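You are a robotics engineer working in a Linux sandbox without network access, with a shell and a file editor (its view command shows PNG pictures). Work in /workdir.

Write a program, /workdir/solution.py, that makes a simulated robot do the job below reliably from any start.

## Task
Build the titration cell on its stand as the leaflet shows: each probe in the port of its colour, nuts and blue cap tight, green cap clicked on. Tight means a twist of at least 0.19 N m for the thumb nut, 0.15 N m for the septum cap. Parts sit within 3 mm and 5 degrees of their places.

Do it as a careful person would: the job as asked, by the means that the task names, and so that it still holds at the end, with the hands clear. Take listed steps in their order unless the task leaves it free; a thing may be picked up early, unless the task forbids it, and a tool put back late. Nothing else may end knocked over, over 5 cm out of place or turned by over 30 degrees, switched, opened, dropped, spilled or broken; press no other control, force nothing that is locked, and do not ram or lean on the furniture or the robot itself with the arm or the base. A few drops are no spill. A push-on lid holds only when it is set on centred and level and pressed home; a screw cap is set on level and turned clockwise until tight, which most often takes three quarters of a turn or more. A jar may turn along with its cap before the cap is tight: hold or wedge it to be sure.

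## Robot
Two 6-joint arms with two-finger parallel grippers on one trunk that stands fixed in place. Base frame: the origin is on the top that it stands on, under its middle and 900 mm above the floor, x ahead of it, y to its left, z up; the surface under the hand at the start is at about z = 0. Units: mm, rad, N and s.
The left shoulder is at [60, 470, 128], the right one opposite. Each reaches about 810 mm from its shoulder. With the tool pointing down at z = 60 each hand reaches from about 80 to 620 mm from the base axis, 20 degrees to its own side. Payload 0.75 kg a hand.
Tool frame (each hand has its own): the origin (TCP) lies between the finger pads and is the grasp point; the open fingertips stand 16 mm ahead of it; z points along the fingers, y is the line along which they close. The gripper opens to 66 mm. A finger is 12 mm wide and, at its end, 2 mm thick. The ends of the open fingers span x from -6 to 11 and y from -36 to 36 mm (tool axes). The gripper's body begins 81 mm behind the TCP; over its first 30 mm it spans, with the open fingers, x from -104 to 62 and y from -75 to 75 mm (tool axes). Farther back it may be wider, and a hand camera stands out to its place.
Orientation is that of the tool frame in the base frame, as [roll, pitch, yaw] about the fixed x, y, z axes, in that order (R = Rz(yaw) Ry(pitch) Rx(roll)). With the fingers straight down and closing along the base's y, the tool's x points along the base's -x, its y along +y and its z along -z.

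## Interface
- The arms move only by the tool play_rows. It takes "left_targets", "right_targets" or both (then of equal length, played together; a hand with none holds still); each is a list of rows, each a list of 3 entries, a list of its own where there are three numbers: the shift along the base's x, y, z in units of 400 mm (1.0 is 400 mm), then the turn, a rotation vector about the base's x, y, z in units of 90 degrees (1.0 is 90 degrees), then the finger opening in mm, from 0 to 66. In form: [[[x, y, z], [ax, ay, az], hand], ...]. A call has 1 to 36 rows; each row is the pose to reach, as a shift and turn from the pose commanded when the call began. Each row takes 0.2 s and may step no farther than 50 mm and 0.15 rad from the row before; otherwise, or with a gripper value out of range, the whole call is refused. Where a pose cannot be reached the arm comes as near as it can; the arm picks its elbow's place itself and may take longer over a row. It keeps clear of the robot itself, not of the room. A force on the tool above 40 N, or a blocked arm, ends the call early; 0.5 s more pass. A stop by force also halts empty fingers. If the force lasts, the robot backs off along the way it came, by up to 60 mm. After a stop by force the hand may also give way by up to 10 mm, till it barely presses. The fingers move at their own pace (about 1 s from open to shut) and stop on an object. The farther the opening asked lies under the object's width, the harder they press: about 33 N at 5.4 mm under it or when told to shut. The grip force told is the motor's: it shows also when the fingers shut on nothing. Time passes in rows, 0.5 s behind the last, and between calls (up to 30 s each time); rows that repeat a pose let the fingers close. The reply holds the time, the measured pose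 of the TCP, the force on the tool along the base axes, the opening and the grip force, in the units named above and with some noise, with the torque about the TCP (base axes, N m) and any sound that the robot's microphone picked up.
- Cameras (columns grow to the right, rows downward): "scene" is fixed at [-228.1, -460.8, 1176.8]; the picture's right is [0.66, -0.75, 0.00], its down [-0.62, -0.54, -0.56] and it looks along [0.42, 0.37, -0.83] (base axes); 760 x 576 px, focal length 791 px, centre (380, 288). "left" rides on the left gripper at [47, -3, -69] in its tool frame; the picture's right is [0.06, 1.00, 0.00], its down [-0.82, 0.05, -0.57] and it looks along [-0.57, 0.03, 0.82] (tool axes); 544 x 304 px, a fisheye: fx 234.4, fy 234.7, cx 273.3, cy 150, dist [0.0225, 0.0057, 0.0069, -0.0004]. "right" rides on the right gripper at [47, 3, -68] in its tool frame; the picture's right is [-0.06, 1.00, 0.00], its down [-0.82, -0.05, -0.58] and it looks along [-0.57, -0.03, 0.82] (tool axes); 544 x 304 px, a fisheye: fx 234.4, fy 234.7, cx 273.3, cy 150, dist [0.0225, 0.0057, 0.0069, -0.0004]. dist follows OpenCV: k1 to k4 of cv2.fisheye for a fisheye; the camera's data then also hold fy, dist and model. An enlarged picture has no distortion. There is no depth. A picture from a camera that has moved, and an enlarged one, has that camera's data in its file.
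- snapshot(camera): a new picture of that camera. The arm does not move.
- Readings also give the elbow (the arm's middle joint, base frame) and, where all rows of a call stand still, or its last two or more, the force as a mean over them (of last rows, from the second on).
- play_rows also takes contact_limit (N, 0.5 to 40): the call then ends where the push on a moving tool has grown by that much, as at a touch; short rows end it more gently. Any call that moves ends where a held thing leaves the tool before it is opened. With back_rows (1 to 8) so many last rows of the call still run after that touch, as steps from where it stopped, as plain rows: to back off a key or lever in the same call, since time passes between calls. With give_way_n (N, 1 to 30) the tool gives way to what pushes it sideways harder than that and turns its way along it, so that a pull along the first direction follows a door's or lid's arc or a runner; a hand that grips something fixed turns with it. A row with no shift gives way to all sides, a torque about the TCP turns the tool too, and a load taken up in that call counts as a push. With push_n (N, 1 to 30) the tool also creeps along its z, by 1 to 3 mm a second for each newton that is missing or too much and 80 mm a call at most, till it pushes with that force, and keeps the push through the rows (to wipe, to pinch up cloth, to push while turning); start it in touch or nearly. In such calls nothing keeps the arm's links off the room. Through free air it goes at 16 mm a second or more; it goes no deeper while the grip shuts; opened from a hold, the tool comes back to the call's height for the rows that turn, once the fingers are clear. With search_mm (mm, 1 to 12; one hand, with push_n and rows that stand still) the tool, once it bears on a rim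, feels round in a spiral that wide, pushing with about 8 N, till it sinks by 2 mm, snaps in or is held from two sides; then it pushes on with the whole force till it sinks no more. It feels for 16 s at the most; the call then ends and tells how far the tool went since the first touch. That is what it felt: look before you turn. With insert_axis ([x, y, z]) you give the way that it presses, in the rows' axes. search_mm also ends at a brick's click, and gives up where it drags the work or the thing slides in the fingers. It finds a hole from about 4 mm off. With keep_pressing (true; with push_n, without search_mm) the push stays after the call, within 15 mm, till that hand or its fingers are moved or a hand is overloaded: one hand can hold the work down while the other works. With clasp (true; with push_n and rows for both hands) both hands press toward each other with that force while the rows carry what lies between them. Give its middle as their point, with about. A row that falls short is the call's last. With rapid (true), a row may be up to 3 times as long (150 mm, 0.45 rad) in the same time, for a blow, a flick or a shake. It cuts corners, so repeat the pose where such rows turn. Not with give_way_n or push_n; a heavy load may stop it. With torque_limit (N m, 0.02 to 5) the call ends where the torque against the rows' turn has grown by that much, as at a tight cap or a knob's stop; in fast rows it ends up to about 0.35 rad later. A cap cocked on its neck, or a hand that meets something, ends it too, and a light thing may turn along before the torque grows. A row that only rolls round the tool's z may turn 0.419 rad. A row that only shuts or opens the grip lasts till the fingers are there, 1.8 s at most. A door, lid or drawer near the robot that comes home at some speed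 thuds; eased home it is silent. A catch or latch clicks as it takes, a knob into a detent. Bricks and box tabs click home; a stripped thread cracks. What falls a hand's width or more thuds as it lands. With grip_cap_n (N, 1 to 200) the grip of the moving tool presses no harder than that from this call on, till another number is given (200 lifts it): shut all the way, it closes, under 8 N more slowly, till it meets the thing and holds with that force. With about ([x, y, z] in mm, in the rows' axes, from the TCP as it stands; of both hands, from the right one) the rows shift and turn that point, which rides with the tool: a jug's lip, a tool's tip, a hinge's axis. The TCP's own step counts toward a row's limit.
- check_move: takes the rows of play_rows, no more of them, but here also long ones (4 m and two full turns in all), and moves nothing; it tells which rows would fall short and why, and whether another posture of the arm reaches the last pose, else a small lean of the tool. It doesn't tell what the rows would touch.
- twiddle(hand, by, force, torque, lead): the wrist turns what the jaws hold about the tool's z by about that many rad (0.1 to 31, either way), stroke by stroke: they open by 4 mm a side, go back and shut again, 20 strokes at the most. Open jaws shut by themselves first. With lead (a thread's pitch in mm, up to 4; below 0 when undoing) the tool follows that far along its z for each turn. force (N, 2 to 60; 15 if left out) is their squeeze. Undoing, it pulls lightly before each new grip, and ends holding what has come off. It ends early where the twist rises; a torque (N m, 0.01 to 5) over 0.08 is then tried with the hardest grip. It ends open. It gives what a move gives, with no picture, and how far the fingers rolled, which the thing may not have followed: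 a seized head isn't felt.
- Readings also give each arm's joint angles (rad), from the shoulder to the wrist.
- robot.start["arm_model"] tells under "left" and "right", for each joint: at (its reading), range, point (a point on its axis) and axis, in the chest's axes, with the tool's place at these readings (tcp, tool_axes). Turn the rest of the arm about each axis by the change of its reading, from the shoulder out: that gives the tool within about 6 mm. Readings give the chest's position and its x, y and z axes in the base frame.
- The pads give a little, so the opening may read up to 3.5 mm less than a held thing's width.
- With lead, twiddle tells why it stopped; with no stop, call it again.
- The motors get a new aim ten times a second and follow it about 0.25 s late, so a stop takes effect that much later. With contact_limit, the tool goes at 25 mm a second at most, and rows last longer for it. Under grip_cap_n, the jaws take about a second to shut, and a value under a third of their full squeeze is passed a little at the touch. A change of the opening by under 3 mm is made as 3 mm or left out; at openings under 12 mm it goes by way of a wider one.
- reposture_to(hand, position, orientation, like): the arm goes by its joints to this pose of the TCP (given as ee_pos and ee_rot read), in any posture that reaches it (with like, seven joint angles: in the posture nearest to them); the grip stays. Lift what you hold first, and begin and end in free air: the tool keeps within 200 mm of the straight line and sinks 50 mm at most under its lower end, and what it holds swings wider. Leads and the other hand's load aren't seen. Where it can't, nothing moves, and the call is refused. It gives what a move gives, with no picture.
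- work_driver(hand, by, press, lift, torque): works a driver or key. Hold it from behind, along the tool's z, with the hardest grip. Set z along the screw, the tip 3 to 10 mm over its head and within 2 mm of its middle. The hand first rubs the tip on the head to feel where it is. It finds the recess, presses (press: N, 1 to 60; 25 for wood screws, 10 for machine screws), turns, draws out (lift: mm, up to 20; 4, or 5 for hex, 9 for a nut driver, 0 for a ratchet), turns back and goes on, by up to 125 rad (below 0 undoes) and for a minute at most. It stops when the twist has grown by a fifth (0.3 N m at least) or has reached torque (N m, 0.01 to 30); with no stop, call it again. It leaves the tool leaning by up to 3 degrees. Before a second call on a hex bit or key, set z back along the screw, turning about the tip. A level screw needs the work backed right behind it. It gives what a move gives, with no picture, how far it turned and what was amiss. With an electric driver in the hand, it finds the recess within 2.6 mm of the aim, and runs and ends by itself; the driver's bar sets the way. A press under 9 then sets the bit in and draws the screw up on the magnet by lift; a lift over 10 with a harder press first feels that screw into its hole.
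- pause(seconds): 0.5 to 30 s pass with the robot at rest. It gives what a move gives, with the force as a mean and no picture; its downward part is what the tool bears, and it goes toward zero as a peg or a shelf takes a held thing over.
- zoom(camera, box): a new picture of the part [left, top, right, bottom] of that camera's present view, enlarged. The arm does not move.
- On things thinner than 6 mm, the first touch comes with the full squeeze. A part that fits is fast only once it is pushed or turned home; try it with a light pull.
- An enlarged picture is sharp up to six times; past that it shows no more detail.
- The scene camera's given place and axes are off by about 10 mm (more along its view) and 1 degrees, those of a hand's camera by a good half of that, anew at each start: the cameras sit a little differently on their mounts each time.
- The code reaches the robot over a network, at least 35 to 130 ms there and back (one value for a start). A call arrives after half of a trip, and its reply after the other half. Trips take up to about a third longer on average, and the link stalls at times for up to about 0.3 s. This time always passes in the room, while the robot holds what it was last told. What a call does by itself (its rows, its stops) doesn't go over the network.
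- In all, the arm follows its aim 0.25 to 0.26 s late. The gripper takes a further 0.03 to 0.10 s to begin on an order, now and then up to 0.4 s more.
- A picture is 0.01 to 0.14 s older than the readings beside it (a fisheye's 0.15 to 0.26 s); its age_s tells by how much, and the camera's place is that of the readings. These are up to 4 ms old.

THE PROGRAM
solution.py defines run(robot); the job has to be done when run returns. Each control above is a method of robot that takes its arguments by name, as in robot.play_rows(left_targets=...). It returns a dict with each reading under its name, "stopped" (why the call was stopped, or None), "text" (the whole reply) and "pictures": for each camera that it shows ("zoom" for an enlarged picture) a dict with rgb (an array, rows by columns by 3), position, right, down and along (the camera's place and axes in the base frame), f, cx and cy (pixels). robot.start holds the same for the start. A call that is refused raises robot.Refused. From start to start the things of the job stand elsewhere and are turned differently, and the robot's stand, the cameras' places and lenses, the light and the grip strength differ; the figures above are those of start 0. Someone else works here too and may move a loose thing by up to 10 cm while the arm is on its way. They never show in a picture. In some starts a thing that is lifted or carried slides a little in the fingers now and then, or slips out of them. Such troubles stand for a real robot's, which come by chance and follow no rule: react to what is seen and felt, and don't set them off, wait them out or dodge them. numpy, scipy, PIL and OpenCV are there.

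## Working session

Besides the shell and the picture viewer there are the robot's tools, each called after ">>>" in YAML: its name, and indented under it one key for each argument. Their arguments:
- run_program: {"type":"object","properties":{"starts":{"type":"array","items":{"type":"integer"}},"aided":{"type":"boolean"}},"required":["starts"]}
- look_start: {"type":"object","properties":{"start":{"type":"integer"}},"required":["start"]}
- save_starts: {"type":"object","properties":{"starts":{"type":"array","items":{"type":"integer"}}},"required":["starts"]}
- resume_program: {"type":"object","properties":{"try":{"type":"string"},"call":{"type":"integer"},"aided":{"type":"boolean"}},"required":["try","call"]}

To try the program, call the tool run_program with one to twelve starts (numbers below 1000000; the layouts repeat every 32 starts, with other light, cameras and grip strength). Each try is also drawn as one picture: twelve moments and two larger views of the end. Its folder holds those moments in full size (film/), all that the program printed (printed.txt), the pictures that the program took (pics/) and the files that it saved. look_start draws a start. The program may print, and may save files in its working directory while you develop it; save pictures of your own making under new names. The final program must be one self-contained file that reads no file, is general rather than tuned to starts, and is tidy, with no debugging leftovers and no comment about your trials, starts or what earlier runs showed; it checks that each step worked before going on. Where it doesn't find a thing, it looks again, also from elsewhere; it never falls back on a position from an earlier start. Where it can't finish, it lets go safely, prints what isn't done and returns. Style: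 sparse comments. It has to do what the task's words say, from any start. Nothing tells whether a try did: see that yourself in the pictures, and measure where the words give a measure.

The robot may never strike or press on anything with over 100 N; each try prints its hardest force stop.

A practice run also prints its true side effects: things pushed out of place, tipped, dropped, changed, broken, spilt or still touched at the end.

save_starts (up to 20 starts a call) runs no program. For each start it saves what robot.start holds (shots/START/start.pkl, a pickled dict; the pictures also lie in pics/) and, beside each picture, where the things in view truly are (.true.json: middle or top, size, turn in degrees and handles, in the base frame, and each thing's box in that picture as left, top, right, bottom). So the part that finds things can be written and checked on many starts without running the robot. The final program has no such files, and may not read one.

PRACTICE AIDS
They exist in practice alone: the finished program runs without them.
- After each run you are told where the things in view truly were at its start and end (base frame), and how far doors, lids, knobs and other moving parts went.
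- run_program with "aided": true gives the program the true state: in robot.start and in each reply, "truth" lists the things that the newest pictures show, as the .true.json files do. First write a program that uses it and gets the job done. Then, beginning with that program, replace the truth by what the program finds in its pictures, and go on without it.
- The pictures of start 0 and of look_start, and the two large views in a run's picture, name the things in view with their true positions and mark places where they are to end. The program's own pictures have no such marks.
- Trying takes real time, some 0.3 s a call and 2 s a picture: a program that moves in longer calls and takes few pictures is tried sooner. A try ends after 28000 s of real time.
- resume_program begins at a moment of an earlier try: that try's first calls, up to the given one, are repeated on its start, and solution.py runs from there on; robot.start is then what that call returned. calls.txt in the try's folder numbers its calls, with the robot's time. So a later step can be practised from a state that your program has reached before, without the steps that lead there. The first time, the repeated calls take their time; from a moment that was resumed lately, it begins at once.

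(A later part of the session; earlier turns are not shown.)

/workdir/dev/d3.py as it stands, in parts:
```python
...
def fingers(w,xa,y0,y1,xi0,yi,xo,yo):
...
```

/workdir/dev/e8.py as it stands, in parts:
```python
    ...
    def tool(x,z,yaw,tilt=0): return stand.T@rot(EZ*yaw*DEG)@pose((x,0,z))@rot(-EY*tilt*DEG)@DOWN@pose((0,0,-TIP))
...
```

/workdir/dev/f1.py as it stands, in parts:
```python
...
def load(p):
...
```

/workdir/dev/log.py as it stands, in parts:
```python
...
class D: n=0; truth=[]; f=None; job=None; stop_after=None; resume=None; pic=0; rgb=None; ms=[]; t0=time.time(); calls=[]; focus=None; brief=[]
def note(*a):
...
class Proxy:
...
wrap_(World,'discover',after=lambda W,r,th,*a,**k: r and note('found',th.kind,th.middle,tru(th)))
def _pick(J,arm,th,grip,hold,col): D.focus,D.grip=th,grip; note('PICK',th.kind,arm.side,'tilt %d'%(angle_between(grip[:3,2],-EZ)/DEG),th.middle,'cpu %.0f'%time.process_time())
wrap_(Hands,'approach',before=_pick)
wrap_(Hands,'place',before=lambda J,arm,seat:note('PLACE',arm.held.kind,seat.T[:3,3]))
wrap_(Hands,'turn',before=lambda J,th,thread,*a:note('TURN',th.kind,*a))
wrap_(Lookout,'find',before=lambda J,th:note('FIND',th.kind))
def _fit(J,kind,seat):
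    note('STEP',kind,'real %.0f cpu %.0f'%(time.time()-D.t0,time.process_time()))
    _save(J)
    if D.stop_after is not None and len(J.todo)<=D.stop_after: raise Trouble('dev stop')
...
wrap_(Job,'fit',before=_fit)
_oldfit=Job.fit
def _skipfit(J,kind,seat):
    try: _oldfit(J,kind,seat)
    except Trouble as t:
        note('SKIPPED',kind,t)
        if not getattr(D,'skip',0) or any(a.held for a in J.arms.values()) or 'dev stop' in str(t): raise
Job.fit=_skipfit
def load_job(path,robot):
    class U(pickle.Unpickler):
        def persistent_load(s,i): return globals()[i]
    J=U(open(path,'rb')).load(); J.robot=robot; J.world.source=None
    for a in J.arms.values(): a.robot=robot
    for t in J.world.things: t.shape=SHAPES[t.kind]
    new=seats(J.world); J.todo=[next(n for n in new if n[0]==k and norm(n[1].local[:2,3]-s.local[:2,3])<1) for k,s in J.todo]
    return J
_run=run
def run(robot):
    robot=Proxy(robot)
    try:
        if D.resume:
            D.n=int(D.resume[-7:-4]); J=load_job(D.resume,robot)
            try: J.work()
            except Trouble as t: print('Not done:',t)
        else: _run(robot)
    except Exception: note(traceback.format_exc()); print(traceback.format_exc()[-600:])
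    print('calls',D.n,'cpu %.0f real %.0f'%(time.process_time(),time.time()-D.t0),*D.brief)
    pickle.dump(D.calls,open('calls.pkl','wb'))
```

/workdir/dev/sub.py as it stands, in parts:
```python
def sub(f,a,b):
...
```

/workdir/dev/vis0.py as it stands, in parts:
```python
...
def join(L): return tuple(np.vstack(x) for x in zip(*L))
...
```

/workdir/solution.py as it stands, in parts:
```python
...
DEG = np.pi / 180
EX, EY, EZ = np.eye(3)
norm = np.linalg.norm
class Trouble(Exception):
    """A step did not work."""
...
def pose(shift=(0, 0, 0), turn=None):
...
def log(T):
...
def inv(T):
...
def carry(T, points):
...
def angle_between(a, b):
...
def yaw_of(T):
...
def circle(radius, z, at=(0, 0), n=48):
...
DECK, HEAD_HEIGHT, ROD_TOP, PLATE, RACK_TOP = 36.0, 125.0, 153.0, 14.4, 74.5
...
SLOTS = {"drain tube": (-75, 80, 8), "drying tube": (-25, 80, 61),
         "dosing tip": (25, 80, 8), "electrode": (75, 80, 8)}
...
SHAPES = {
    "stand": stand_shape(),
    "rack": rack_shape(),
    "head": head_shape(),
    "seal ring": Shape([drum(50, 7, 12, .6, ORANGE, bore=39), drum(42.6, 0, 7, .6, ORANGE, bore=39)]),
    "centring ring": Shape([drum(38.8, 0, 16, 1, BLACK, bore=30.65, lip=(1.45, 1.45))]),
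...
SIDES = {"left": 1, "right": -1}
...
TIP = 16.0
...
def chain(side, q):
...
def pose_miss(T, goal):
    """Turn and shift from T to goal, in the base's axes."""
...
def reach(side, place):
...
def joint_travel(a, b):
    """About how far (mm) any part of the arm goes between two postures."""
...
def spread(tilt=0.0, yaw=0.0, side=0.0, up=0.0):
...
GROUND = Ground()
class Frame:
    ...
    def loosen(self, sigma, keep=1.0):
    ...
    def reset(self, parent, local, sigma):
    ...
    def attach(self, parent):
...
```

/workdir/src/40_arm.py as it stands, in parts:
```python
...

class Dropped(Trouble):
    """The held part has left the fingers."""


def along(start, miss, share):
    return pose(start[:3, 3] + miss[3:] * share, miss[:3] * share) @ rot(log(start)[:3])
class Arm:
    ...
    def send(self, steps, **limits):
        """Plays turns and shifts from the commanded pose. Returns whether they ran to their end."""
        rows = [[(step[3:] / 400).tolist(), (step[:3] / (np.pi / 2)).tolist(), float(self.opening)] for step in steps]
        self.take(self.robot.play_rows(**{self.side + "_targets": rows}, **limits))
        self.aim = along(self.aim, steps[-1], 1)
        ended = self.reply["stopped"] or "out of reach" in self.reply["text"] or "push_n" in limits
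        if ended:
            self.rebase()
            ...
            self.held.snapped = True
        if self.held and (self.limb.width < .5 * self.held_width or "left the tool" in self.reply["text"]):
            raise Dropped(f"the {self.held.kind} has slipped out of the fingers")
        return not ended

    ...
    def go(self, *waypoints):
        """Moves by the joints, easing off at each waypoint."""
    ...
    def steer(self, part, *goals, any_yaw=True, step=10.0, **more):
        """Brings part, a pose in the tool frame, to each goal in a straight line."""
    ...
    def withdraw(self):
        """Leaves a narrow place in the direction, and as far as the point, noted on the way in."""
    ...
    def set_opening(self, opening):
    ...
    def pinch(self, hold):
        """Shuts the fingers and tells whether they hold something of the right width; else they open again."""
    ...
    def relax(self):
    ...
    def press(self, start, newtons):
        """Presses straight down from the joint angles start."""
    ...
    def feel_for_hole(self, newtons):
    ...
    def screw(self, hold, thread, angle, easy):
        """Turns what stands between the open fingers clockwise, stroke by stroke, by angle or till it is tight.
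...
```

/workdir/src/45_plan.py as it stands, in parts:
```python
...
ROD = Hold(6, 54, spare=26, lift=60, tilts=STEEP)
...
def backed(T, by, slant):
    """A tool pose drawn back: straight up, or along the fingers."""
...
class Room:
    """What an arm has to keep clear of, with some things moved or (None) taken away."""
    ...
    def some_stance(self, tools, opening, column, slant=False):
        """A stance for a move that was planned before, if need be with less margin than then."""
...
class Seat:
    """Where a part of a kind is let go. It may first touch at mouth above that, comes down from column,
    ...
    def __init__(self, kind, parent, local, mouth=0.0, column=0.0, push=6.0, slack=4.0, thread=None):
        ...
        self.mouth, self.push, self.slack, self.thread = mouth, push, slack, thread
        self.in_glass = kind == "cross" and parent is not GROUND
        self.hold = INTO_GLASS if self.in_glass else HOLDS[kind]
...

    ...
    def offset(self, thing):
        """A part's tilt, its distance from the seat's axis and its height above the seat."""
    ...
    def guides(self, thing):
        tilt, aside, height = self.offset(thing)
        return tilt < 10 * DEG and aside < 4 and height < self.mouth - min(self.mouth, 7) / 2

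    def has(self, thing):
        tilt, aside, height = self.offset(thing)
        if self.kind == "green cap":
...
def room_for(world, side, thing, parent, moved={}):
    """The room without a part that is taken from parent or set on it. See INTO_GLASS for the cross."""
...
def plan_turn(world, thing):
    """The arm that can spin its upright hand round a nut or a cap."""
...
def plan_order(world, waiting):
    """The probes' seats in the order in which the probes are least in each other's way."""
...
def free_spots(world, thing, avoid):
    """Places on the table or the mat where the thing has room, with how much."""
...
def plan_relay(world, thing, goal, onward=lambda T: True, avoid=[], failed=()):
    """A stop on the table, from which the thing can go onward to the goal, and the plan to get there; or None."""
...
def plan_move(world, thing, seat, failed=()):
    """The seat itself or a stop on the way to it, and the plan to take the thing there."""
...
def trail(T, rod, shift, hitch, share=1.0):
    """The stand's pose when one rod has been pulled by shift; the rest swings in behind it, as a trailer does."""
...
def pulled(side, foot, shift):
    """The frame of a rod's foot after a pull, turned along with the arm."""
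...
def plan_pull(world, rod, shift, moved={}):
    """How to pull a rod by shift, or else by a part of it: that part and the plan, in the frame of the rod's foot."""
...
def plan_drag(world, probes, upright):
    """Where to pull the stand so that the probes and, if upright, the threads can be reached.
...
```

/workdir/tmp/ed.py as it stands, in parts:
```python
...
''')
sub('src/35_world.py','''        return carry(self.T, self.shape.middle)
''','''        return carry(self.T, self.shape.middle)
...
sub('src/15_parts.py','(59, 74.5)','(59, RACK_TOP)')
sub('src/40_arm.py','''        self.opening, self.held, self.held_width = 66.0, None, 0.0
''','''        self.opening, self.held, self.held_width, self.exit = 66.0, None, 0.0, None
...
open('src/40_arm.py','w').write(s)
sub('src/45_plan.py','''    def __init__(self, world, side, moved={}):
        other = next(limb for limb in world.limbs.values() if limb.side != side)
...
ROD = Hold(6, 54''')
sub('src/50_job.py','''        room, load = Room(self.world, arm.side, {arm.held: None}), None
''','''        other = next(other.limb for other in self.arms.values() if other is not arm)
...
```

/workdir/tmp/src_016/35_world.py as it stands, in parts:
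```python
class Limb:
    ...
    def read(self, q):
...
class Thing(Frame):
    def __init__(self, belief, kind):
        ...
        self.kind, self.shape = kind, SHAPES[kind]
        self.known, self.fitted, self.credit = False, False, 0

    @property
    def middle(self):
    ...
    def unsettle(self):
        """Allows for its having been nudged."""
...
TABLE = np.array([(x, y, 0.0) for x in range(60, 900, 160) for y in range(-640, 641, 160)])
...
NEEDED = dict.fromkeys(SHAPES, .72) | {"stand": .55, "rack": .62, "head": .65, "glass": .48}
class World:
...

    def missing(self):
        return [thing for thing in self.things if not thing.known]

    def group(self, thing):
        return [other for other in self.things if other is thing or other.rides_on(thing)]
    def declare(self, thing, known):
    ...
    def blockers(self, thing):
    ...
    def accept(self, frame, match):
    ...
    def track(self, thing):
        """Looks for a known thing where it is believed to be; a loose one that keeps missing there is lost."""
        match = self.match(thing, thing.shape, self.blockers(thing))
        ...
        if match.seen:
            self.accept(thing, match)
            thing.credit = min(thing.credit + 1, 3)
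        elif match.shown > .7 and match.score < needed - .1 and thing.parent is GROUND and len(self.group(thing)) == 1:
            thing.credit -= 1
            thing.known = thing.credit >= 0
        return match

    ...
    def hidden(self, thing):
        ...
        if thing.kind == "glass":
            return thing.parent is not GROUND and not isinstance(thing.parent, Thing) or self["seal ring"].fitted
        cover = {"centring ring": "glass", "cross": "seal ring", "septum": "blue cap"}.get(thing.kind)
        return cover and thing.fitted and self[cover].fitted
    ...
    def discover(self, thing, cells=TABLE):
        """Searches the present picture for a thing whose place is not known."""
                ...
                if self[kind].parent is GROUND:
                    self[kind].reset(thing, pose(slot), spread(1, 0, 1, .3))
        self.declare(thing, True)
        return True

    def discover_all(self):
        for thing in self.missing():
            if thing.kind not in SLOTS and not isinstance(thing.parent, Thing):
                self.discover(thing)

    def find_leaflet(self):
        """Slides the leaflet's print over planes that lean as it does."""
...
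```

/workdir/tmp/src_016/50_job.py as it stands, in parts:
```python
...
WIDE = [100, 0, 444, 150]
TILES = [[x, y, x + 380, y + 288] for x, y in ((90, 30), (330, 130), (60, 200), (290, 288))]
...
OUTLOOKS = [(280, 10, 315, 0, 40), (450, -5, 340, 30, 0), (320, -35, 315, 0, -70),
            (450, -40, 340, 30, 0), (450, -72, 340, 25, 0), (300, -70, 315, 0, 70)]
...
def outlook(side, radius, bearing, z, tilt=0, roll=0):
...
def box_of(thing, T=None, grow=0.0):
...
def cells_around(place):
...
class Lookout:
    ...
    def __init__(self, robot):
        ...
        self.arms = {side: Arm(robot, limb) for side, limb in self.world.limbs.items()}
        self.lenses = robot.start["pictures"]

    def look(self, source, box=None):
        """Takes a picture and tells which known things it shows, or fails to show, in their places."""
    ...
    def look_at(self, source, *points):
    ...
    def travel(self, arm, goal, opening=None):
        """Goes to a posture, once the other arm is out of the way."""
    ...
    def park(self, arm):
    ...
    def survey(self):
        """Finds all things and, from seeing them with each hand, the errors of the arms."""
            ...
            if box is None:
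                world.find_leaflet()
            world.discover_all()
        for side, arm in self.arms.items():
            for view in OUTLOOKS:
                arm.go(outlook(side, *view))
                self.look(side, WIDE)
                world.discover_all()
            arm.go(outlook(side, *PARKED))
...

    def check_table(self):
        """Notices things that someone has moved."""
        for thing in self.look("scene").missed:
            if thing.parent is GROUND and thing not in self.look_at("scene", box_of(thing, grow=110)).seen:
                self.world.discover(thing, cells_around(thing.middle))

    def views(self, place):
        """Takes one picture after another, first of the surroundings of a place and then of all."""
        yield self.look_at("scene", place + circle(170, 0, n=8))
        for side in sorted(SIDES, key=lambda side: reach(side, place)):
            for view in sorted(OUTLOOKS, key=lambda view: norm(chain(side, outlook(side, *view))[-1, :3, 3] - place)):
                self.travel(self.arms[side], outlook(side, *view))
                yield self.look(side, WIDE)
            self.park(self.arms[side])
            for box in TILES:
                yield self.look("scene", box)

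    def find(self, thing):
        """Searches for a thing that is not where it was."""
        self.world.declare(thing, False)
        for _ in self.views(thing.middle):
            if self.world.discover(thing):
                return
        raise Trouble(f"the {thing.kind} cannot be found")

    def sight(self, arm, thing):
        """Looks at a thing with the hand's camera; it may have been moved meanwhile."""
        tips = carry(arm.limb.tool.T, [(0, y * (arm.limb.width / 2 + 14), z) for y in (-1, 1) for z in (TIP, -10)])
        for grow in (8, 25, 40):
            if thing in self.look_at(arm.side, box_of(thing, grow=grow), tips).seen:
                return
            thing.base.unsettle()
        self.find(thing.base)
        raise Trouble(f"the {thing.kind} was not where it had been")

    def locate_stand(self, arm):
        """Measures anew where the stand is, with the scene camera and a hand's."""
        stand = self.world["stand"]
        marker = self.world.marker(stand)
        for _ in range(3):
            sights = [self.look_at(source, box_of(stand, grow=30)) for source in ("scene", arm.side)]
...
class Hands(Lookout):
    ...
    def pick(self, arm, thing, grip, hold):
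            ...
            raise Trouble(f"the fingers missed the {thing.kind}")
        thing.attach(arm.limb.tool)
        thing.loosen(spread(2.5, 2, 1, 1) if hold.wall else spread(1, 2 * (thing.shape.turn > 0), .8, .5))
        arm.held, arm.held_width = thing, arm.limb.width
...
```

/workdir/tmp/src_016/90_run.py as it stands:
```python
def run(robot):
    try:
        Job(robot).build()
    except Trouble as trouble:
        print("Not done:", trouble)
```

```bash
cd /workdir; python - <<'E'
import sys; sys.path.insert(0,'dev')
from sub import sub
sub('src/35_world.py','''        self.known, self.fitted, self.credit = False, False, 0
''','''        self.known, self.snapped, self.credit = False, False, 0
        self.haunts = {}

    @property
    def fitted(self):
        return isinstance(self.parent, Thing) and self.parent.kind != "rack"
''')
sub('src/35_world.py','''    def missing(self):
        return [thing for thing in self.things if not thing.known]

''','')
sub('src/35_world.py','''a loose one that keeps missing there is lost."""''','''a loose one that is missing there loses credit."""''')
sub('src/35_world.py','''            thing.credit = min(thing.credit + 1, 3)
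''','''            thing.credit = np.clip(thing.credit + 1, 0, 3)
''')
sub('src/35_world.py','''            thing.known = thing.credit >= 0
''','')
sub('src/35_world.py','''            return thing.parent is not GROUND and not isinstance(thing.parent, Thing) or self["seal ring"].fitted
''','''            return thing.parent is not GROUND and not thing.fitted or self["seal ring"].fitted
''')
sub('src/35_world.py','''                    self[kind].reset(thing, pose(slot), spread(1, 0, 1, .3))
''','''                    self[kind].reset(thing, pose(slot), spread(1, 0, 1, .3))
                    self[kind].haunts[thing] = pose(slot)
''')
sub('src/35_world.py','''        for thing in self.missing():
            if thing.kind not in SLOTS and not isinstance(thing.parent, Thing):
                self.discover(thing)
''','''        for thing in self.things:
            if thing.parent is GROUND and thing.kind not in SLOTS and not (thing.known and thing.credit >= 0):
                self.discover(thing)

    def recover(self, thing):
        """Searches the present picture for a lost thing in the seats where it has been or was to go."""
        last = thing.T
        for parent, local in thing.haunts.items():
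            thing.reset(parent, local, spread(2, 8 * (thing.shape.turn > 0), 1.5, 3))
            match = self.match(thing, thing.shape, self.blockers(thing))
            if match.score > NEEDED[thing.kind] - .08 and match.shown > .3 and match.surprise < 30:
                self.accept(thing, match)
                self.declare(thing, True)
                return True
            thing.reset(GROUND, last, 0.0)
        return False
''')
sub('src/40_arm.py','''            raise Dropped(f"the {self.held.kind} has slipped out of the fingers")
''','''            thing, self.held, thing.known = self.held, None, False
            thing.attach(GROUND)
            raise Trouble(f"the {thing.kind} has slipped out of the fingers")
''')
sub('src/40_arm.py','''class Dropped(Trouble):
    """The held part has left the fingers."""


''','')
sub('src/45_plan.py','''        self.in_glass = kind''','''        self.inside = mouth - min(mouth, 7) / 2
        self.in_glass = kind''')
sub('src/45_plan.py','''height < self.mouth - min(self.mouth, 7) / 2
''','''height < self.inside
''')
sub('src/45_plan.py','''        tilt, aside, height = self.offset(thing)
        if self.kind == "green cap":
            return thing.snapped
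        return thing.fitted and (self.guides(thing) if self.thread else tilt < 5 * DEG and max(aside, height) < 2.8)
''','''        if not thing.fitted or self.thread:
            return thing.fitted and self.guides(thing)
        if self.kind == "green cap":
            return thing.snapped
        tilt, aside, height = self.offset(thing)
        return tilt < 4.5 * DEG and aside < 2.5 and height + tilt * thing.shape.width / 4 < 2.8
''')
s=open('src/50_job.py').read()
head=s[:s.index('    def check_table')]
head=head.replace('''        world.find_leaflet()
        world.discover_all()

''','''        world.find_leaflet()
        world.discover_all()
        views = self.views(TABLE.mean(0))
        while not all(thing.known for thing in world.things) and next(views, None):
            world.discover_all()

''').replace('''        self.lenses = robot.start["pictures"]
''','''        self.lenses, self.chance = robot.start["pictures"], np.random.default_rng(0)
''')
open('src/50_job.py','w').write(head+'''    def check_table(self):
        """Notices things that someone has moved."""
        for thing in self.look("scene").missed:
            if thing.parent is GROUND and thing not in self.look_at("scene", box_of(thing, grow=110)).seen:
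                self.world.discover(thing, cells_around(thing.middle))

    def views(self, place):
        """Takes one picture after another, first of the surroundings of a place and then of all."""
        yield self.look_at("scene", place + circle(170, 0, n=8))
        for side in sorted(SIDES, key=lambda side: reach(side, place)):
            arm = self.arms[side]
            goals = [outlook(side, *view + self.chance.uniform(-1, 1, 5) * (20, 4, 15, 6, 50)) for view in OUTLOOKS]
            for goal in sorted(filter(arm.limb.allows, goals), key=lambda q: norm(chain(side, q)[-1, :3, 3] - place)):
                with suppress(Trouble):
                    self.travel(arm, goal)
                    yield self.look(side, WIDE)
            self.park(arm)
            for box in TILES:
                yield self.look("scene", box)

    def find(self, thing):
        """Searches for a thing that is not where it was."""
        self.world.declare(thing, False)
        for _ in self.views(thing.middle):
            if self.world.recover(thing) or thing.kind not in SLOTS and self.world.discover(thing):
                return
        raise Trouble(f"the {thing.kind} cannot be found")

    def sight(self, arm, thing):
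        """Looks at a thing with the hand's camera; it, or what it stands on, may have been moved meanwhile."""
        tips = carry(arm.limb.tool.T, [(0, y * (arm.limb.width / 2 + 14), z) for y in (-1, 1) for z in (TIP, -10)])
        for grow in (8, 25, 40):
            sight = self.look_at(arm.side, box_of(thing, grow=grow), tips)
            if thing in sight.seen or thing.kind == "glass" and thing.fitted:
                return
            suspect = thing if self.world.marker(thing.base) in sight.seen else thing.base
            suspect.unsettle()
        self.find(suspect)
        raise Trouble(f"the {thing.kind} was not where it had been")

    def locate_stand(self, arm):
        """Measures anew where the stand is, with the scene camera and a hand's."""
        stand = self.world["stand"]
        marker = self.world.marker(stand)
        for _ in range(3):
            sights = [self.look_at(source, box_of(stand, grow=30)) for source in ("scene", arm.side)]
            if any(marker in sight.seen for sight in sights):
                return
            stand.unsettle()
        self.find(stand)


# ---------------------------------------------------------------- handling parts

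class Hands(Lookout):
    def settle(self, arm, part, goal, within, any_yaw=False):
        """Steers part, a pose in the tool frame, till it is sideways within so many mm of the goal."""
        for _ in range(4):
            arm.steer(part, goal, any_yaw=any_yaw)
            miss = pose_miss(arm.limb.tool.T @ part, goal)
            if norm(miss[3:5]) < within and abs(miss[5]) < 1.6:
                return
        if norm(miss[3:]) > 8:
            raise Trouble("the hand does not get to its place")

    def approach(self, arm, thing, plan):
        """Brings the open fingers round a thing."""
        def above():
            room = room_for(self.world, arm.side, thing, thing.parent)
            return room.some_stance([thing.T @ grip], hold.opening, hold.lift).above

        hold, grip = plan.hold, plan.grip
        self.travel(arm, above(), hold.opening)
        self.sight(arm, thing)
        if joint_travel(arm.limb.angles, above()) > 45:
            raise Trouble(f"the {thing.kind} was not where it had been")
        arm.exit = EZ, (thing.T @ grip)[:3, 3] + EZ * hold.lift
        hover = min(thing.shape.height - hold.tips, 24) + 9
        arm.steer(inv(grip), pose(EZ * hover) @ thing.T, any_yaw=False, step=14)
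        self.sight(arm, thing)
        self.settle(arm, inv(grip), thing.T, 1.0)

    def pick(self, arm, thing, plan):
        self.approach(arm, thing, plan)
        if not arm.pinch(plan.hold):
            thing.unsettle()
            raise Trouble(f"the fingers missed the {thing.kind}")
        thing.attach(arm.limb.tool)
        if plan.hold.leans[1:]:
            thing.loosen(spread(4, 12 * (thing.shape.turn > 0), 2, 1))
        thing.loosen(spread(2.5, 2, 1, 1) if plan.hold.wall else spread(1, 3 * (thing.shape.turn > 0), .8, .5))
        arm.held, arm.held_width = thing, arm.limb.width

    def watch(self, arm, seat, source):
        """Measures where the held part sits in the fingers and where its seat is."""
        thing, base = arm.held, seat.parent.base
        thing.loosen(spread(.3, .2, .2, .2))
        for grow in (0, 12, 24):
            grow += 20 * (source == "scene")
            sight = self.look_at(source, box_of(thing, grow=grow + 6), box_of(thing, seat.T, grow + 22))
            astray = base and self.world.marker(base) in sight.missed
            if not astray and (source == "scene" or thing not in sight.missed):
                return
            (base if astray else thing).unsettle()
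        if astray:
            self.locate_stand(arm)

    def insert(self, arm, seat, hold):
        """Carries the held part to its seat and gets it past the mouth."""
        def goal(height):
            return pose(EZ * height) @ seat.parent.T @ local

        def lower(*heights, **more):
            arm.steer(thing.local, *map(goal, heights), any_yaw=any_yaw, **more)

        def entered():
            note("entered", seat.offset(thing)[2])
            return not seat.mouth or thing.snapped or seat.offset(thing)[2] < seat.inside

        thing = arm.held
        any_yaw, options = not (seat.keyed or seat.in_glass), seat.options(inv(thing.local))
        arm.withdraw()
        self.check_table()
        for _ in range(3):
            stance = room_for(self.world, arm.side, thing, seat.parent).some_stance(
                [seat.parent.T @ local @ inv(thing.local) for local in options], hold.width + hold.release, seat.column)
            local, before = options[stance.index], seat.T[:3, 3]
            self.travel(arm, stance.above)
            self.watch(arm, seat, arm.side)
            if norm(seat.T[:3, 3] - before) < 12 and norm((thing.T - seat.T)[:2, 3]) < 20:
                break
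        if seat.parent is not GROUND:
            thing.haunts[seat.parent] = local
        arm.exit = EZ, arm.limb.tool.T[:3, 3]
        if seat.column > seat.mouth + 50:
            lower(seat.column - 5, max(seat.mouth + 28, 85 * seat.in_glass), step=16)
            self.watch(arm, seat, arm.side)
        for _ in range(3):
            lower(seat.mouth + 9)
            self.watch(arm, seat, "scene")
            self.watch(arm, seat, arm.side)
            self.settle(arm, thing.local, goal(seat.mouth + 3.5), .6, any_yaw)
            with suppress(Stopped):
                lower(max(seat.mouth - 7, -1), step=4, touch=True)
            if entered():
                return
            arm.press(arm.limb.angles, seat.push)
            if entered():
                return
            arm.feel_for_hole(8)
            if entered():
                return
            arm.shift(EZ * 10)
            thing.loosen(spread(2, 1 - any_yaw, 1, 1))
            seat.parent.base.loosen(spread(0, .5, 1, 0))
        raise Trouble(f"the {thing.kind} does not go in")

    def place(self, arm, seat, hold):
        """Sets the held part into its seat, presses it home and lets go of it."""
        thing = arm.held
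        if not seat.guides(thing):
            self.insert(arm, seat, hold)
        if seat.offset(thing)[2] > seat.slack + 1:
            with suppress(Stopped):
                arm.shift(-EZ * seat.offset(thing)[2], step=5, touch=True, contact_limit=20)
        start = arm.limb.angles
        for newtons in (seat.push, 32) if thing.kind == "green cap" else (seat.push,):
            if newtons and not thing.snapped:
                arm.press(start, newtons)
        height = seat.offset(thing)[2]
        note("seated", height)
        arm.relax()
        arm.held = None
        thing.attach(seat.parent)
        arm.set_opening(hold.width + hold.release)
        if seat.parent is GROUND:
            thing.reset(GROUND, pose((*thing.T[:2, 3], seat.T[2, 3]), EZ * yaw_of(thing.T)),
                        spread(.5, 4 * (thing.shape.turn > 0), 2, .5))
        else:
            high = height / 2 * (height > seat.slack)
            thing.reset(seat.parent, pose((*seat.local[:2, 3], seat.local[2, 3] + high), EZ * yaw_of(thing.local)),
                        spread(.8, thing.shape.turn > 0, .7 + seat.in_glass, 1 + high))

    def inspect(self, arm, thing):
        """Looks how a part sits that has been let go. Glass hardly shows, nor does what lies in it."""
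        arm.withdraw()
        for _ in range(3):
            sights = [self.look_at(source, box_of(thing, grow=30)) for source in (arm.side, "scene")]
            note("ended", [(thing in s.seen, thing in s.missed) for s in sights], log(inv(self.seat.local) @ thing.local) * (57, 57, 57, 1, 1, 1))
            if any(thing in sight.seen for sight in sights) or thing.kind in ("glass", "cross"):
                return
            thing.loosen(spread(2, 0, 1.5, 4))
        if all(thing in sight.missed for sight in sights):
            self.find(thing)

    def put_away(self, arm, hold):
        """Sets the held part down in its slot of the rack, or on a free spot of the table."""
        thing, rack = arm.held, self.world["rack"]
        if thing.kind in SLOTS:
            slot = SLOTS[thing.kind]
            seats = [Seat(thing.kind, rack, pose(slot), RACK_TOP - slot[2], hold.lift)] * 2
        else:
            spots = sorted(free_spots(self.world, thing, []),
                           key=lambda spot: max(reach(arm.side, spot[0]), 450) - 2 * min(spot[1], 70))
            seats = [Seat(thing.kind, GROUND, T, column=hold.lift, push=0)
                     for T in [thing.origin] + [pose(place) for place, _ in spots[:300:10]]]
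        for seat in seats:
            if arm.held:
                with suppress(Trouble):
                    self.place(arm, seat, hold)

    def transfer(self, thing, seat, plan):
        """Takes a thing to a seat; if that fails, it is put away again."""
        arm = self.arms[plan.side]
        try:
            self.pick(arm, thing, plan)
            self.place(arm, seat, plan.hold)
        except (Trouble, self.robot.Refused) as trouble:
            note("trouble", trouble)
            if arm.held:
                self.put_away(arm, plan.hold)
            raise
        if thing.fitted and not seat.thread:
            self.inspect(arm, thing)

    def turn(self, thing, thread, turns, easy=0.0):
        """Screws a nut or cap down by so many turns or till it is tight. Returns whether it is."""
        if not thing.fitted:
            raise Trouble(f"the {thing.kind} has come off")
        plan = plan_turn(self.world, thing)
        arm = self.arms[plan.side]
        if arm.exit is None or norm(pose_miss(arm.limb.tool.T, thing.T @ plan.grip)[3:]) > 2.5 \\
                or angle_between(arm.limb.tool.T[:3, 2], -thing.T[:3, 2]) > 2 * DEG:
            self.approach(arm, thing, plan)
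        try:
            went, tight = arm.screw(plan.hold, thread, turns * 2 * np.pi, easy * 2 * np.pi)
        except Trouble:
            arm.set_opening(plan.hold.opening)
            arm.withdraw()
            raise
        note("turned", went / 2 / np.pi, tight)
        thing.local = thing.local @ pose(-EZ * thread.pitch * went / (2 * np.pi))
        thing.loosen(spread(0, 0, 0, .8))
        thing.base.loosen(spread(0, 3, 2, 0))
        arm.withdraw()
        self.locate_stand(arm)
        return tight

    def pull(self, drag):
        """Draws the stand over the table by one of its rods."""
        def foot():
            return pose(carry(stand.T, drag.rod))

        stand = self.world["stand"]
        shift, plan = plan_pull(self.world, drag.rod, drag.shift) or (None, None)
        if not plan:
            raise Trouble("there is no room to pull the stand")
        arm, before = self.arms[plan.side], foot()
        stance = Room(self.world, arm.side).some_stance([foot() @ plan.grip], ROD.opening, ROD.lift, slant=True)
        self.travel(arm, stance.above, ROD.opening)
        self.locate_stand(arm)
        if norm(foot() - before) > 12:
            raise Trouble("the stand was not where it had been")
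        arm.exit = -arm.limb.tool.T[:3, 2], arm.limb.tool.T[:3, 3]
        arm.steer(np.eye(4), backed(foot() @ plan.grip, 25, True), any_yaw=False)
        self.look_at(arm.side, box_of(stand))
        self.settle(arm, np.eye(4), foot() @ plan.grip, 1.5)
        if not arm.pinch(ROD):
            raise Trouble("the fingers missed the rod")
        start = arm.limb.tool.T[:3, 3]
        with suppress(Stopped):
            arm.steer(np.eye(4), pulled(arm.side, foot(), shift) @ plan.grip, any_yaw=False, step=6, touch=True)
        shift = (arm.limb.tool.T[:3, 3] - start) * (1, 1, 0)
        stand.reset(GROUND, trail(stand.T, drag.rod, shift, 200), spread(.15, 12, 14, .2))
        arm.relax()
        arm.set_opening(ROD.opening)
        arm.exit = -arm.limb.tool.T[:3, 2], backed(arm.limb.tool.T, ROD.lift, True)[:3, 3]
        arm.withdraw()
        self.locate_stand(arm)


# ---------------------------------------------------------------- the job

class Job(Hands):
    def __init__(self, robot):
        super().__init__(robot)
        self.seats = seats(self.world)
        self.todo = list(self.seats)

    def persist(self, step, tries):
        """Repeats a step till it tells that it is done."""
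        reason = "a step has failed again and again"
        for _ in range(tries):
            try:
                if step():
                    return
            except (Trouble, self.robot.Refused) as trouble:
                note("trouble", trouble)
                reason = trouble
                if any(arm.held for arm in self.arms.values()):
                    break
        raise Trouble(reason)

    def need(self, *things):
        for thing in things:
            if not thing.known:
                self.find(thing)

    def arrange(self, upright):
        """Brings the stand to where the arms can work on it."""
        def step():
            self.need(stand, world["rack"])
            drag = plan_drag(world, [world[kind] for kind in SLOTS], upright)
            if not drag:
                return True
            note("DRAG", drag.rod, drag.shift, [t.kind for t in drag.blocking], stand.T[:3, 3], yaw_of(stand.T) / DEG)
            for thing in drag.blocking:
                move = plan_relay(world, thing, drag.swept[0][:3, 3], avoid=[(stand.shape, T) for T in drag.swept])
                if not move:
                    raise Trouble(f"the {thing.kind} cannot be cleared out of the stand's way")
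                self.transfer(thing, *move)
            self.pull(drag)

        world, stand = self.world, self.world["stand"]
        self.persist(step, 10)

    def fit(self, seat):
        """Brings a part to its seat and takes it again, twice at most, if it does not sit right.
        A nut or cap is screwed down, short of tight."""
        def step():
            self.need(seat.parent.base, thing.base, thing)
            if not thing.fitted:
                stop, plan = plan_move(self.world, thing, seat, plans)
                plans.append(plan)
                self.transfer(thing, stop, plan)
            elif not seat.has(thing):
                hold = plans[-1].hold
                retakes.append(plans[-1]._replace(hold=replace(hold, spare=hold.release + 1)))
                self.transfer(thing, seat, retakes[-1])
            if seat.thread and seat.has(thing):
                self.turn(thing, seat.thread, seat.thread.turns - .6, seat.thread.turns - 1.2)
            nearly = thing.fitted and seat.offset(thing)[2] < seat.slack + 2 and thing.kind != "green cap"
            return seat.has(thing) or nearly and len(retakes) > 1

        thing = min((t for t in self.world.things if t.kind == seat.kind and not t.fitted),
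                    key=lambda t: (not t.known, norm(t.middle - seat.T[:3, 3])))
        plans, retakes = [], []
        self.persist(step, 10)
        return thing

    def fasten(self, last, thread):
        """Tightens all of a kind in turn, once the last is on, so that the head stays level."""
        others = [thing for thing in self.world.things if thing.kind == last.kind and thing is not last]
        if all(thing.fitted for thing in others):
            for thing in [last] + others + [last] * bool(others):
                self.persist(lambda: self.turn(thing, thread, 2.5), 5)

    def build(self):
        self.survey()
        self.arrange(upright=True)
        self.work()

    def work(self):
        while self.todo:
            waiting = [seat for seat in self.todo if seat.kind in SLOTS]
            seat = self.todo[0]
            if seat in waiting:
                if len(waiting) == len(SLOTS):
                    self.arrange(upright=False)
                seat = plan_order(self.world, waiting)[0]
            thing = self.fit(seat)
            if seat.thread:
                self.fasten(thing, seat.thread)
            self.todo.remove(seat)

    def finish(self):
        """Takes the hands away, has a last look at the cell, and returns the seats that are not filled well."""
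        for arm in self.arms.values():
            with suppress(Trouble, self.robot.Refused):
                if arm.held:
                    arm.set_opening(arm.limb.width + 8)
                self.park(arm)
        if self.world["stand"].known:
            self.look_at("scene", box_of(self.world["stand"], grow=70))
        return [seat for seat in self.seats if seat in self.todo
                or not any(seat.has(thing) for thing in self.world.things if thing.kind == seat.kind)]
''')
sub('src/50_job.py','''        thing.attach(arm.limb.tool)
''','''        if thing.parent is GROUND:
            thing.origin = thing.T
        thing.attach(arm.limb.tool)
''')
sub('src/35_world.py','''        self.haunts = {}
''','''        self.origin, self.haunts = None, {}
''')
open('src/90_run.py','w').write('''def run(robot):
    job = Job(robot)
    try:
        job.build()
    except (Trouble, robot.Refused) as trouble:
        print("Stopped:", trouble)
    left = job.finish()
    print("Not done: " + ", ".join(seat.kind for seat in left) if left else "The cell is built.")
''')
# ---- dev log
sub('dev/log.py','''def _pick(J,arm,th,grip,hold,col): D.focus,D.grip=th,grip; note('PICK',th.kind,arm.side,'tilt %d'%(angle_between(grip[:3,2],-EZ)/DEG),th.middle,'cpu %.0f'%time.process_time())''',
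'''def _pick(J,arm,th,plan): D.focus,D.grip=th,plan.grip; note('PICK',th.kind,arm.side,'slope %d%s'%(plan.slope,'*'*(plan.hold.care<1)),th.middle.round())''')
sub('dev/log.py','''before=lambda J,arm,seat:note(''','''before=lambda J,arm,seat,hold:note(''')
sub('dev/log.py','''def _fit(J,kind,seat):
    note('STEP',kind,''','''def _fit(J,seat):
    J.seat=seat
    note('STEP',seat.kind,''')
s=open('dev/log.py').read()
s=s[:s.index('_oldfit=Job.fit')]+'''_oldfit=Job.fit
def _skipfit(J,seat):
    try: return _oldfit(J,seat)
    except Trouble as t:
        note('SKIPPED',seat.kind,t)
        if not getattr(D,'skip',0) or any(a.held for a in J.arms.values()) or 'dev stop' in str(t) or seat.thread: raise
Job.fit=_skipfit
def load_job(path,robot):
    class U(pickle.Unpickler):
        def persistent_load(s,i): return globals()[i]
    J=U(open(path,'rb')).load(); J.robot=robot; J.world.source=None
    for a in J.arms.values(): a.robot=robot
    for t in J.world.things: t.shape=SHAPES[t.kind]
    J.seats=seats(J.world); J.todo=[next(n for n in J.seats if n.kind==s.kind and norm(n.local[:2,3]-s.local[:2,3])<1) for s in J.todo]
    return J
_run=run
def run(robot):
    robot=Proxy(robot)
    try:
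        if D.resume:
            D.n=int(D.resume.split('_')[-1][:-4]); J=load_job(D.resume,robot)
            try: J.work()
            except Trouble as t: print('Stopped:',t)
            print('left',[s.kind for s in J.finish()])
        else: _run(robot)
    except Exception: note(traceback.format_exc()); print(traceback.format_exc()[-600:])
    print('calls',D.n,'cpu %.0f real %.0f'%(time.process_time(),time.time()-D.t0),*D.brief)
    pickle.dump(D.calls,open('calls.pkl','wb'))
'''
open('dev/log.py','w').write(s)
E
cat > dev/sm.sh <<'E'
#!/bin/bash
# usage: sm.sh RUN...   short summary
for r in "$@"; do echo "== $r: $(tr '\n' ' ' < /workdir/runs/$r/printed.txt | cut -c1-300)"; grep -E 'DRAG|trouble|SKIP|FIND|entered|seated|ended|turned|heard|PICK|Error' /workdir/runs/$r/log.txt | python3 -c "
import sys,re
out=[];last=''
for l in sys.stdin:
    l=re.sub(r'\s+',' ',l).strip(); n,l=l.split(' ',1)
    if l==last: continue
    last=l
    if l.startswith('PICK'): m=re.match(r'PICK (.*) (l|r)\w+ slope (\S+)',l); out.append('\n %s %s %s%s'%(n,m[1],m[2],m[3]))
    elif l.startswith('entered'): out.append('e%.0f'%float(l.split()[1]))
    elif l.startswith('seated'): out.append('s%.1f'%float(l.split()[1]))
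    elif l.startswith('ended'):
        f=re.findall(r'\((\w)\w+, (\w)\w+\)',l); v=[float(x) for x in l[l.rindex('[')+1:-1].split()]
        out.append('<%s t%.1f a%.1f z%.1f>'%(''.join('+' if a=='T' else '-' if b=='T' else '.' for a,b in f),(v[0]**2+v[1]**2)**.5,(v[3]**2+v[4]**2)**.5,v[5]))
    elif 'heard' in l: out.append('HEARD:'+l.split('heard: ')[1][:12])
    elif l.startswith('turned'): out.append('T'+l[7:13])
    else: out.append('[%s %s]'%(n,l[:90]))
print(' '.join(out).replace(' \n',';').replace('\n',';'))
"; done
E
chmod +x dev/sm.sh; python dev/build.py log.py "D.skip=1"; python -c "
import ast,builtins,sys
src=open('/workdir/solution.py').read(); t=ast.parse(src)
g={}; exec(compile(src,'s','exec'),g)
import symtable
def walk(tb):
    for s in tb.get_symbols():
        if s.is_global() and s.is_referenced() and s.get_name() not in g and not hasattr(builtins,s.get_name()): print('undefined',tb.get_name(),s.get_name())
    for c in tb.get_children(): walk(c)
walk(symtable.symtable(src,'s','exec'))
"; grep -n "Dropped\|\.missing\|\.drop" src/*.py
```

```text
undefined top a
undefined top name
undefined top x
undefined top y
undefined top z
undefined top row
undefined top kind
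undefined top radius
undefined top height
undefined top colour
undefined top slot
```

```bash
cd /workdir; ls; wc -l src/* dev/*; ls runs | tail -20
```

```text
dev
mont.py
pics
runs
shots
solution.py
src
start0
tmp
      100 src/00_geom.py
      150 src/10_shapes.py
       76 src/15_parts.py
      168 src/20_vision.py
      124 src/25_robot.py
       89 src/30_belief.py
      327 src/35_world.py
      184 src/40_arm.py
      474 src/45_plan.py
      490 src/50_job.py
        8 src/90_run.py
       13 dev/a5.py
       16 dev/a6.py
       36 dev/base0.py
        4 dev/build.py
     1032 dev/c1.pkl
       79 dev/c1.py
        7 dev/c2.py
     1032 dev/c3.pkl
       56 dev/c3.py
       24 dev/cl.py
   887791 dev/coll.pkl
       26 dev/coll.py
       34 dev/d1.py
        8 dev/d2.py
       44 dev/d3.py
       58 dev/d4.py
        7 dev/d4pose.py
       53 dev/dims.py
       24 dev/e1.py
       34 dev/e2.py
       28 dev/e3.py
       26 dev/e4.py
       23 dev/e5.py
       22 dev/e6.py
       32 dev/e7.py
       40 dev/e8.py
       25 dev/f1.py
       21 dev/g1.py
       19 dev/g2.py
      575 dev/guard.pkl
       11 dev/k1.py
        7 dev/lay.py
        9 dev/lay2.py
        3 dev/lg.sh
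       62 dev/lib.py
      106 dev/log.py
       22 dev/m0.py
       24 dev/m1.py
        8 dev/m2.py
       16 dev/m3.py
       64 dev/p1.py
       19 dev/p2.py
       29 dev/p3.py
        5 dev/p4.py
        6 dev/rp.py
        4 dev/scenecams.pkl
       20 dev/sm.sh
        2 dev/sub.py
       17 dev/t1.py
       31 dev/t10.py
       29 dev/t2.py
       32 dev/t3.py
       14 dev/t4.py
       11 dev/t5.py
       23 dev/t6.py
       12 dev/t7.py
       19 dev/t8.py
       17 dev/t9.py
       13 dev/torq.py
       20 dev/v1.py
       21 dev/v2.py
       89 dev/vis0.py
      388 dev/worlds.pkl
       19 dev/worlds.py
   894551 total
009_start8
009_start9
010_start1
010_start8
010_start9
011_start1
011_start12
011_start8
012_start1
012_start12
012_start3
012_start8
013_start8
014_start8
015_start8
016_start10
016_start12
016_start16
016_start8
017_start10
```

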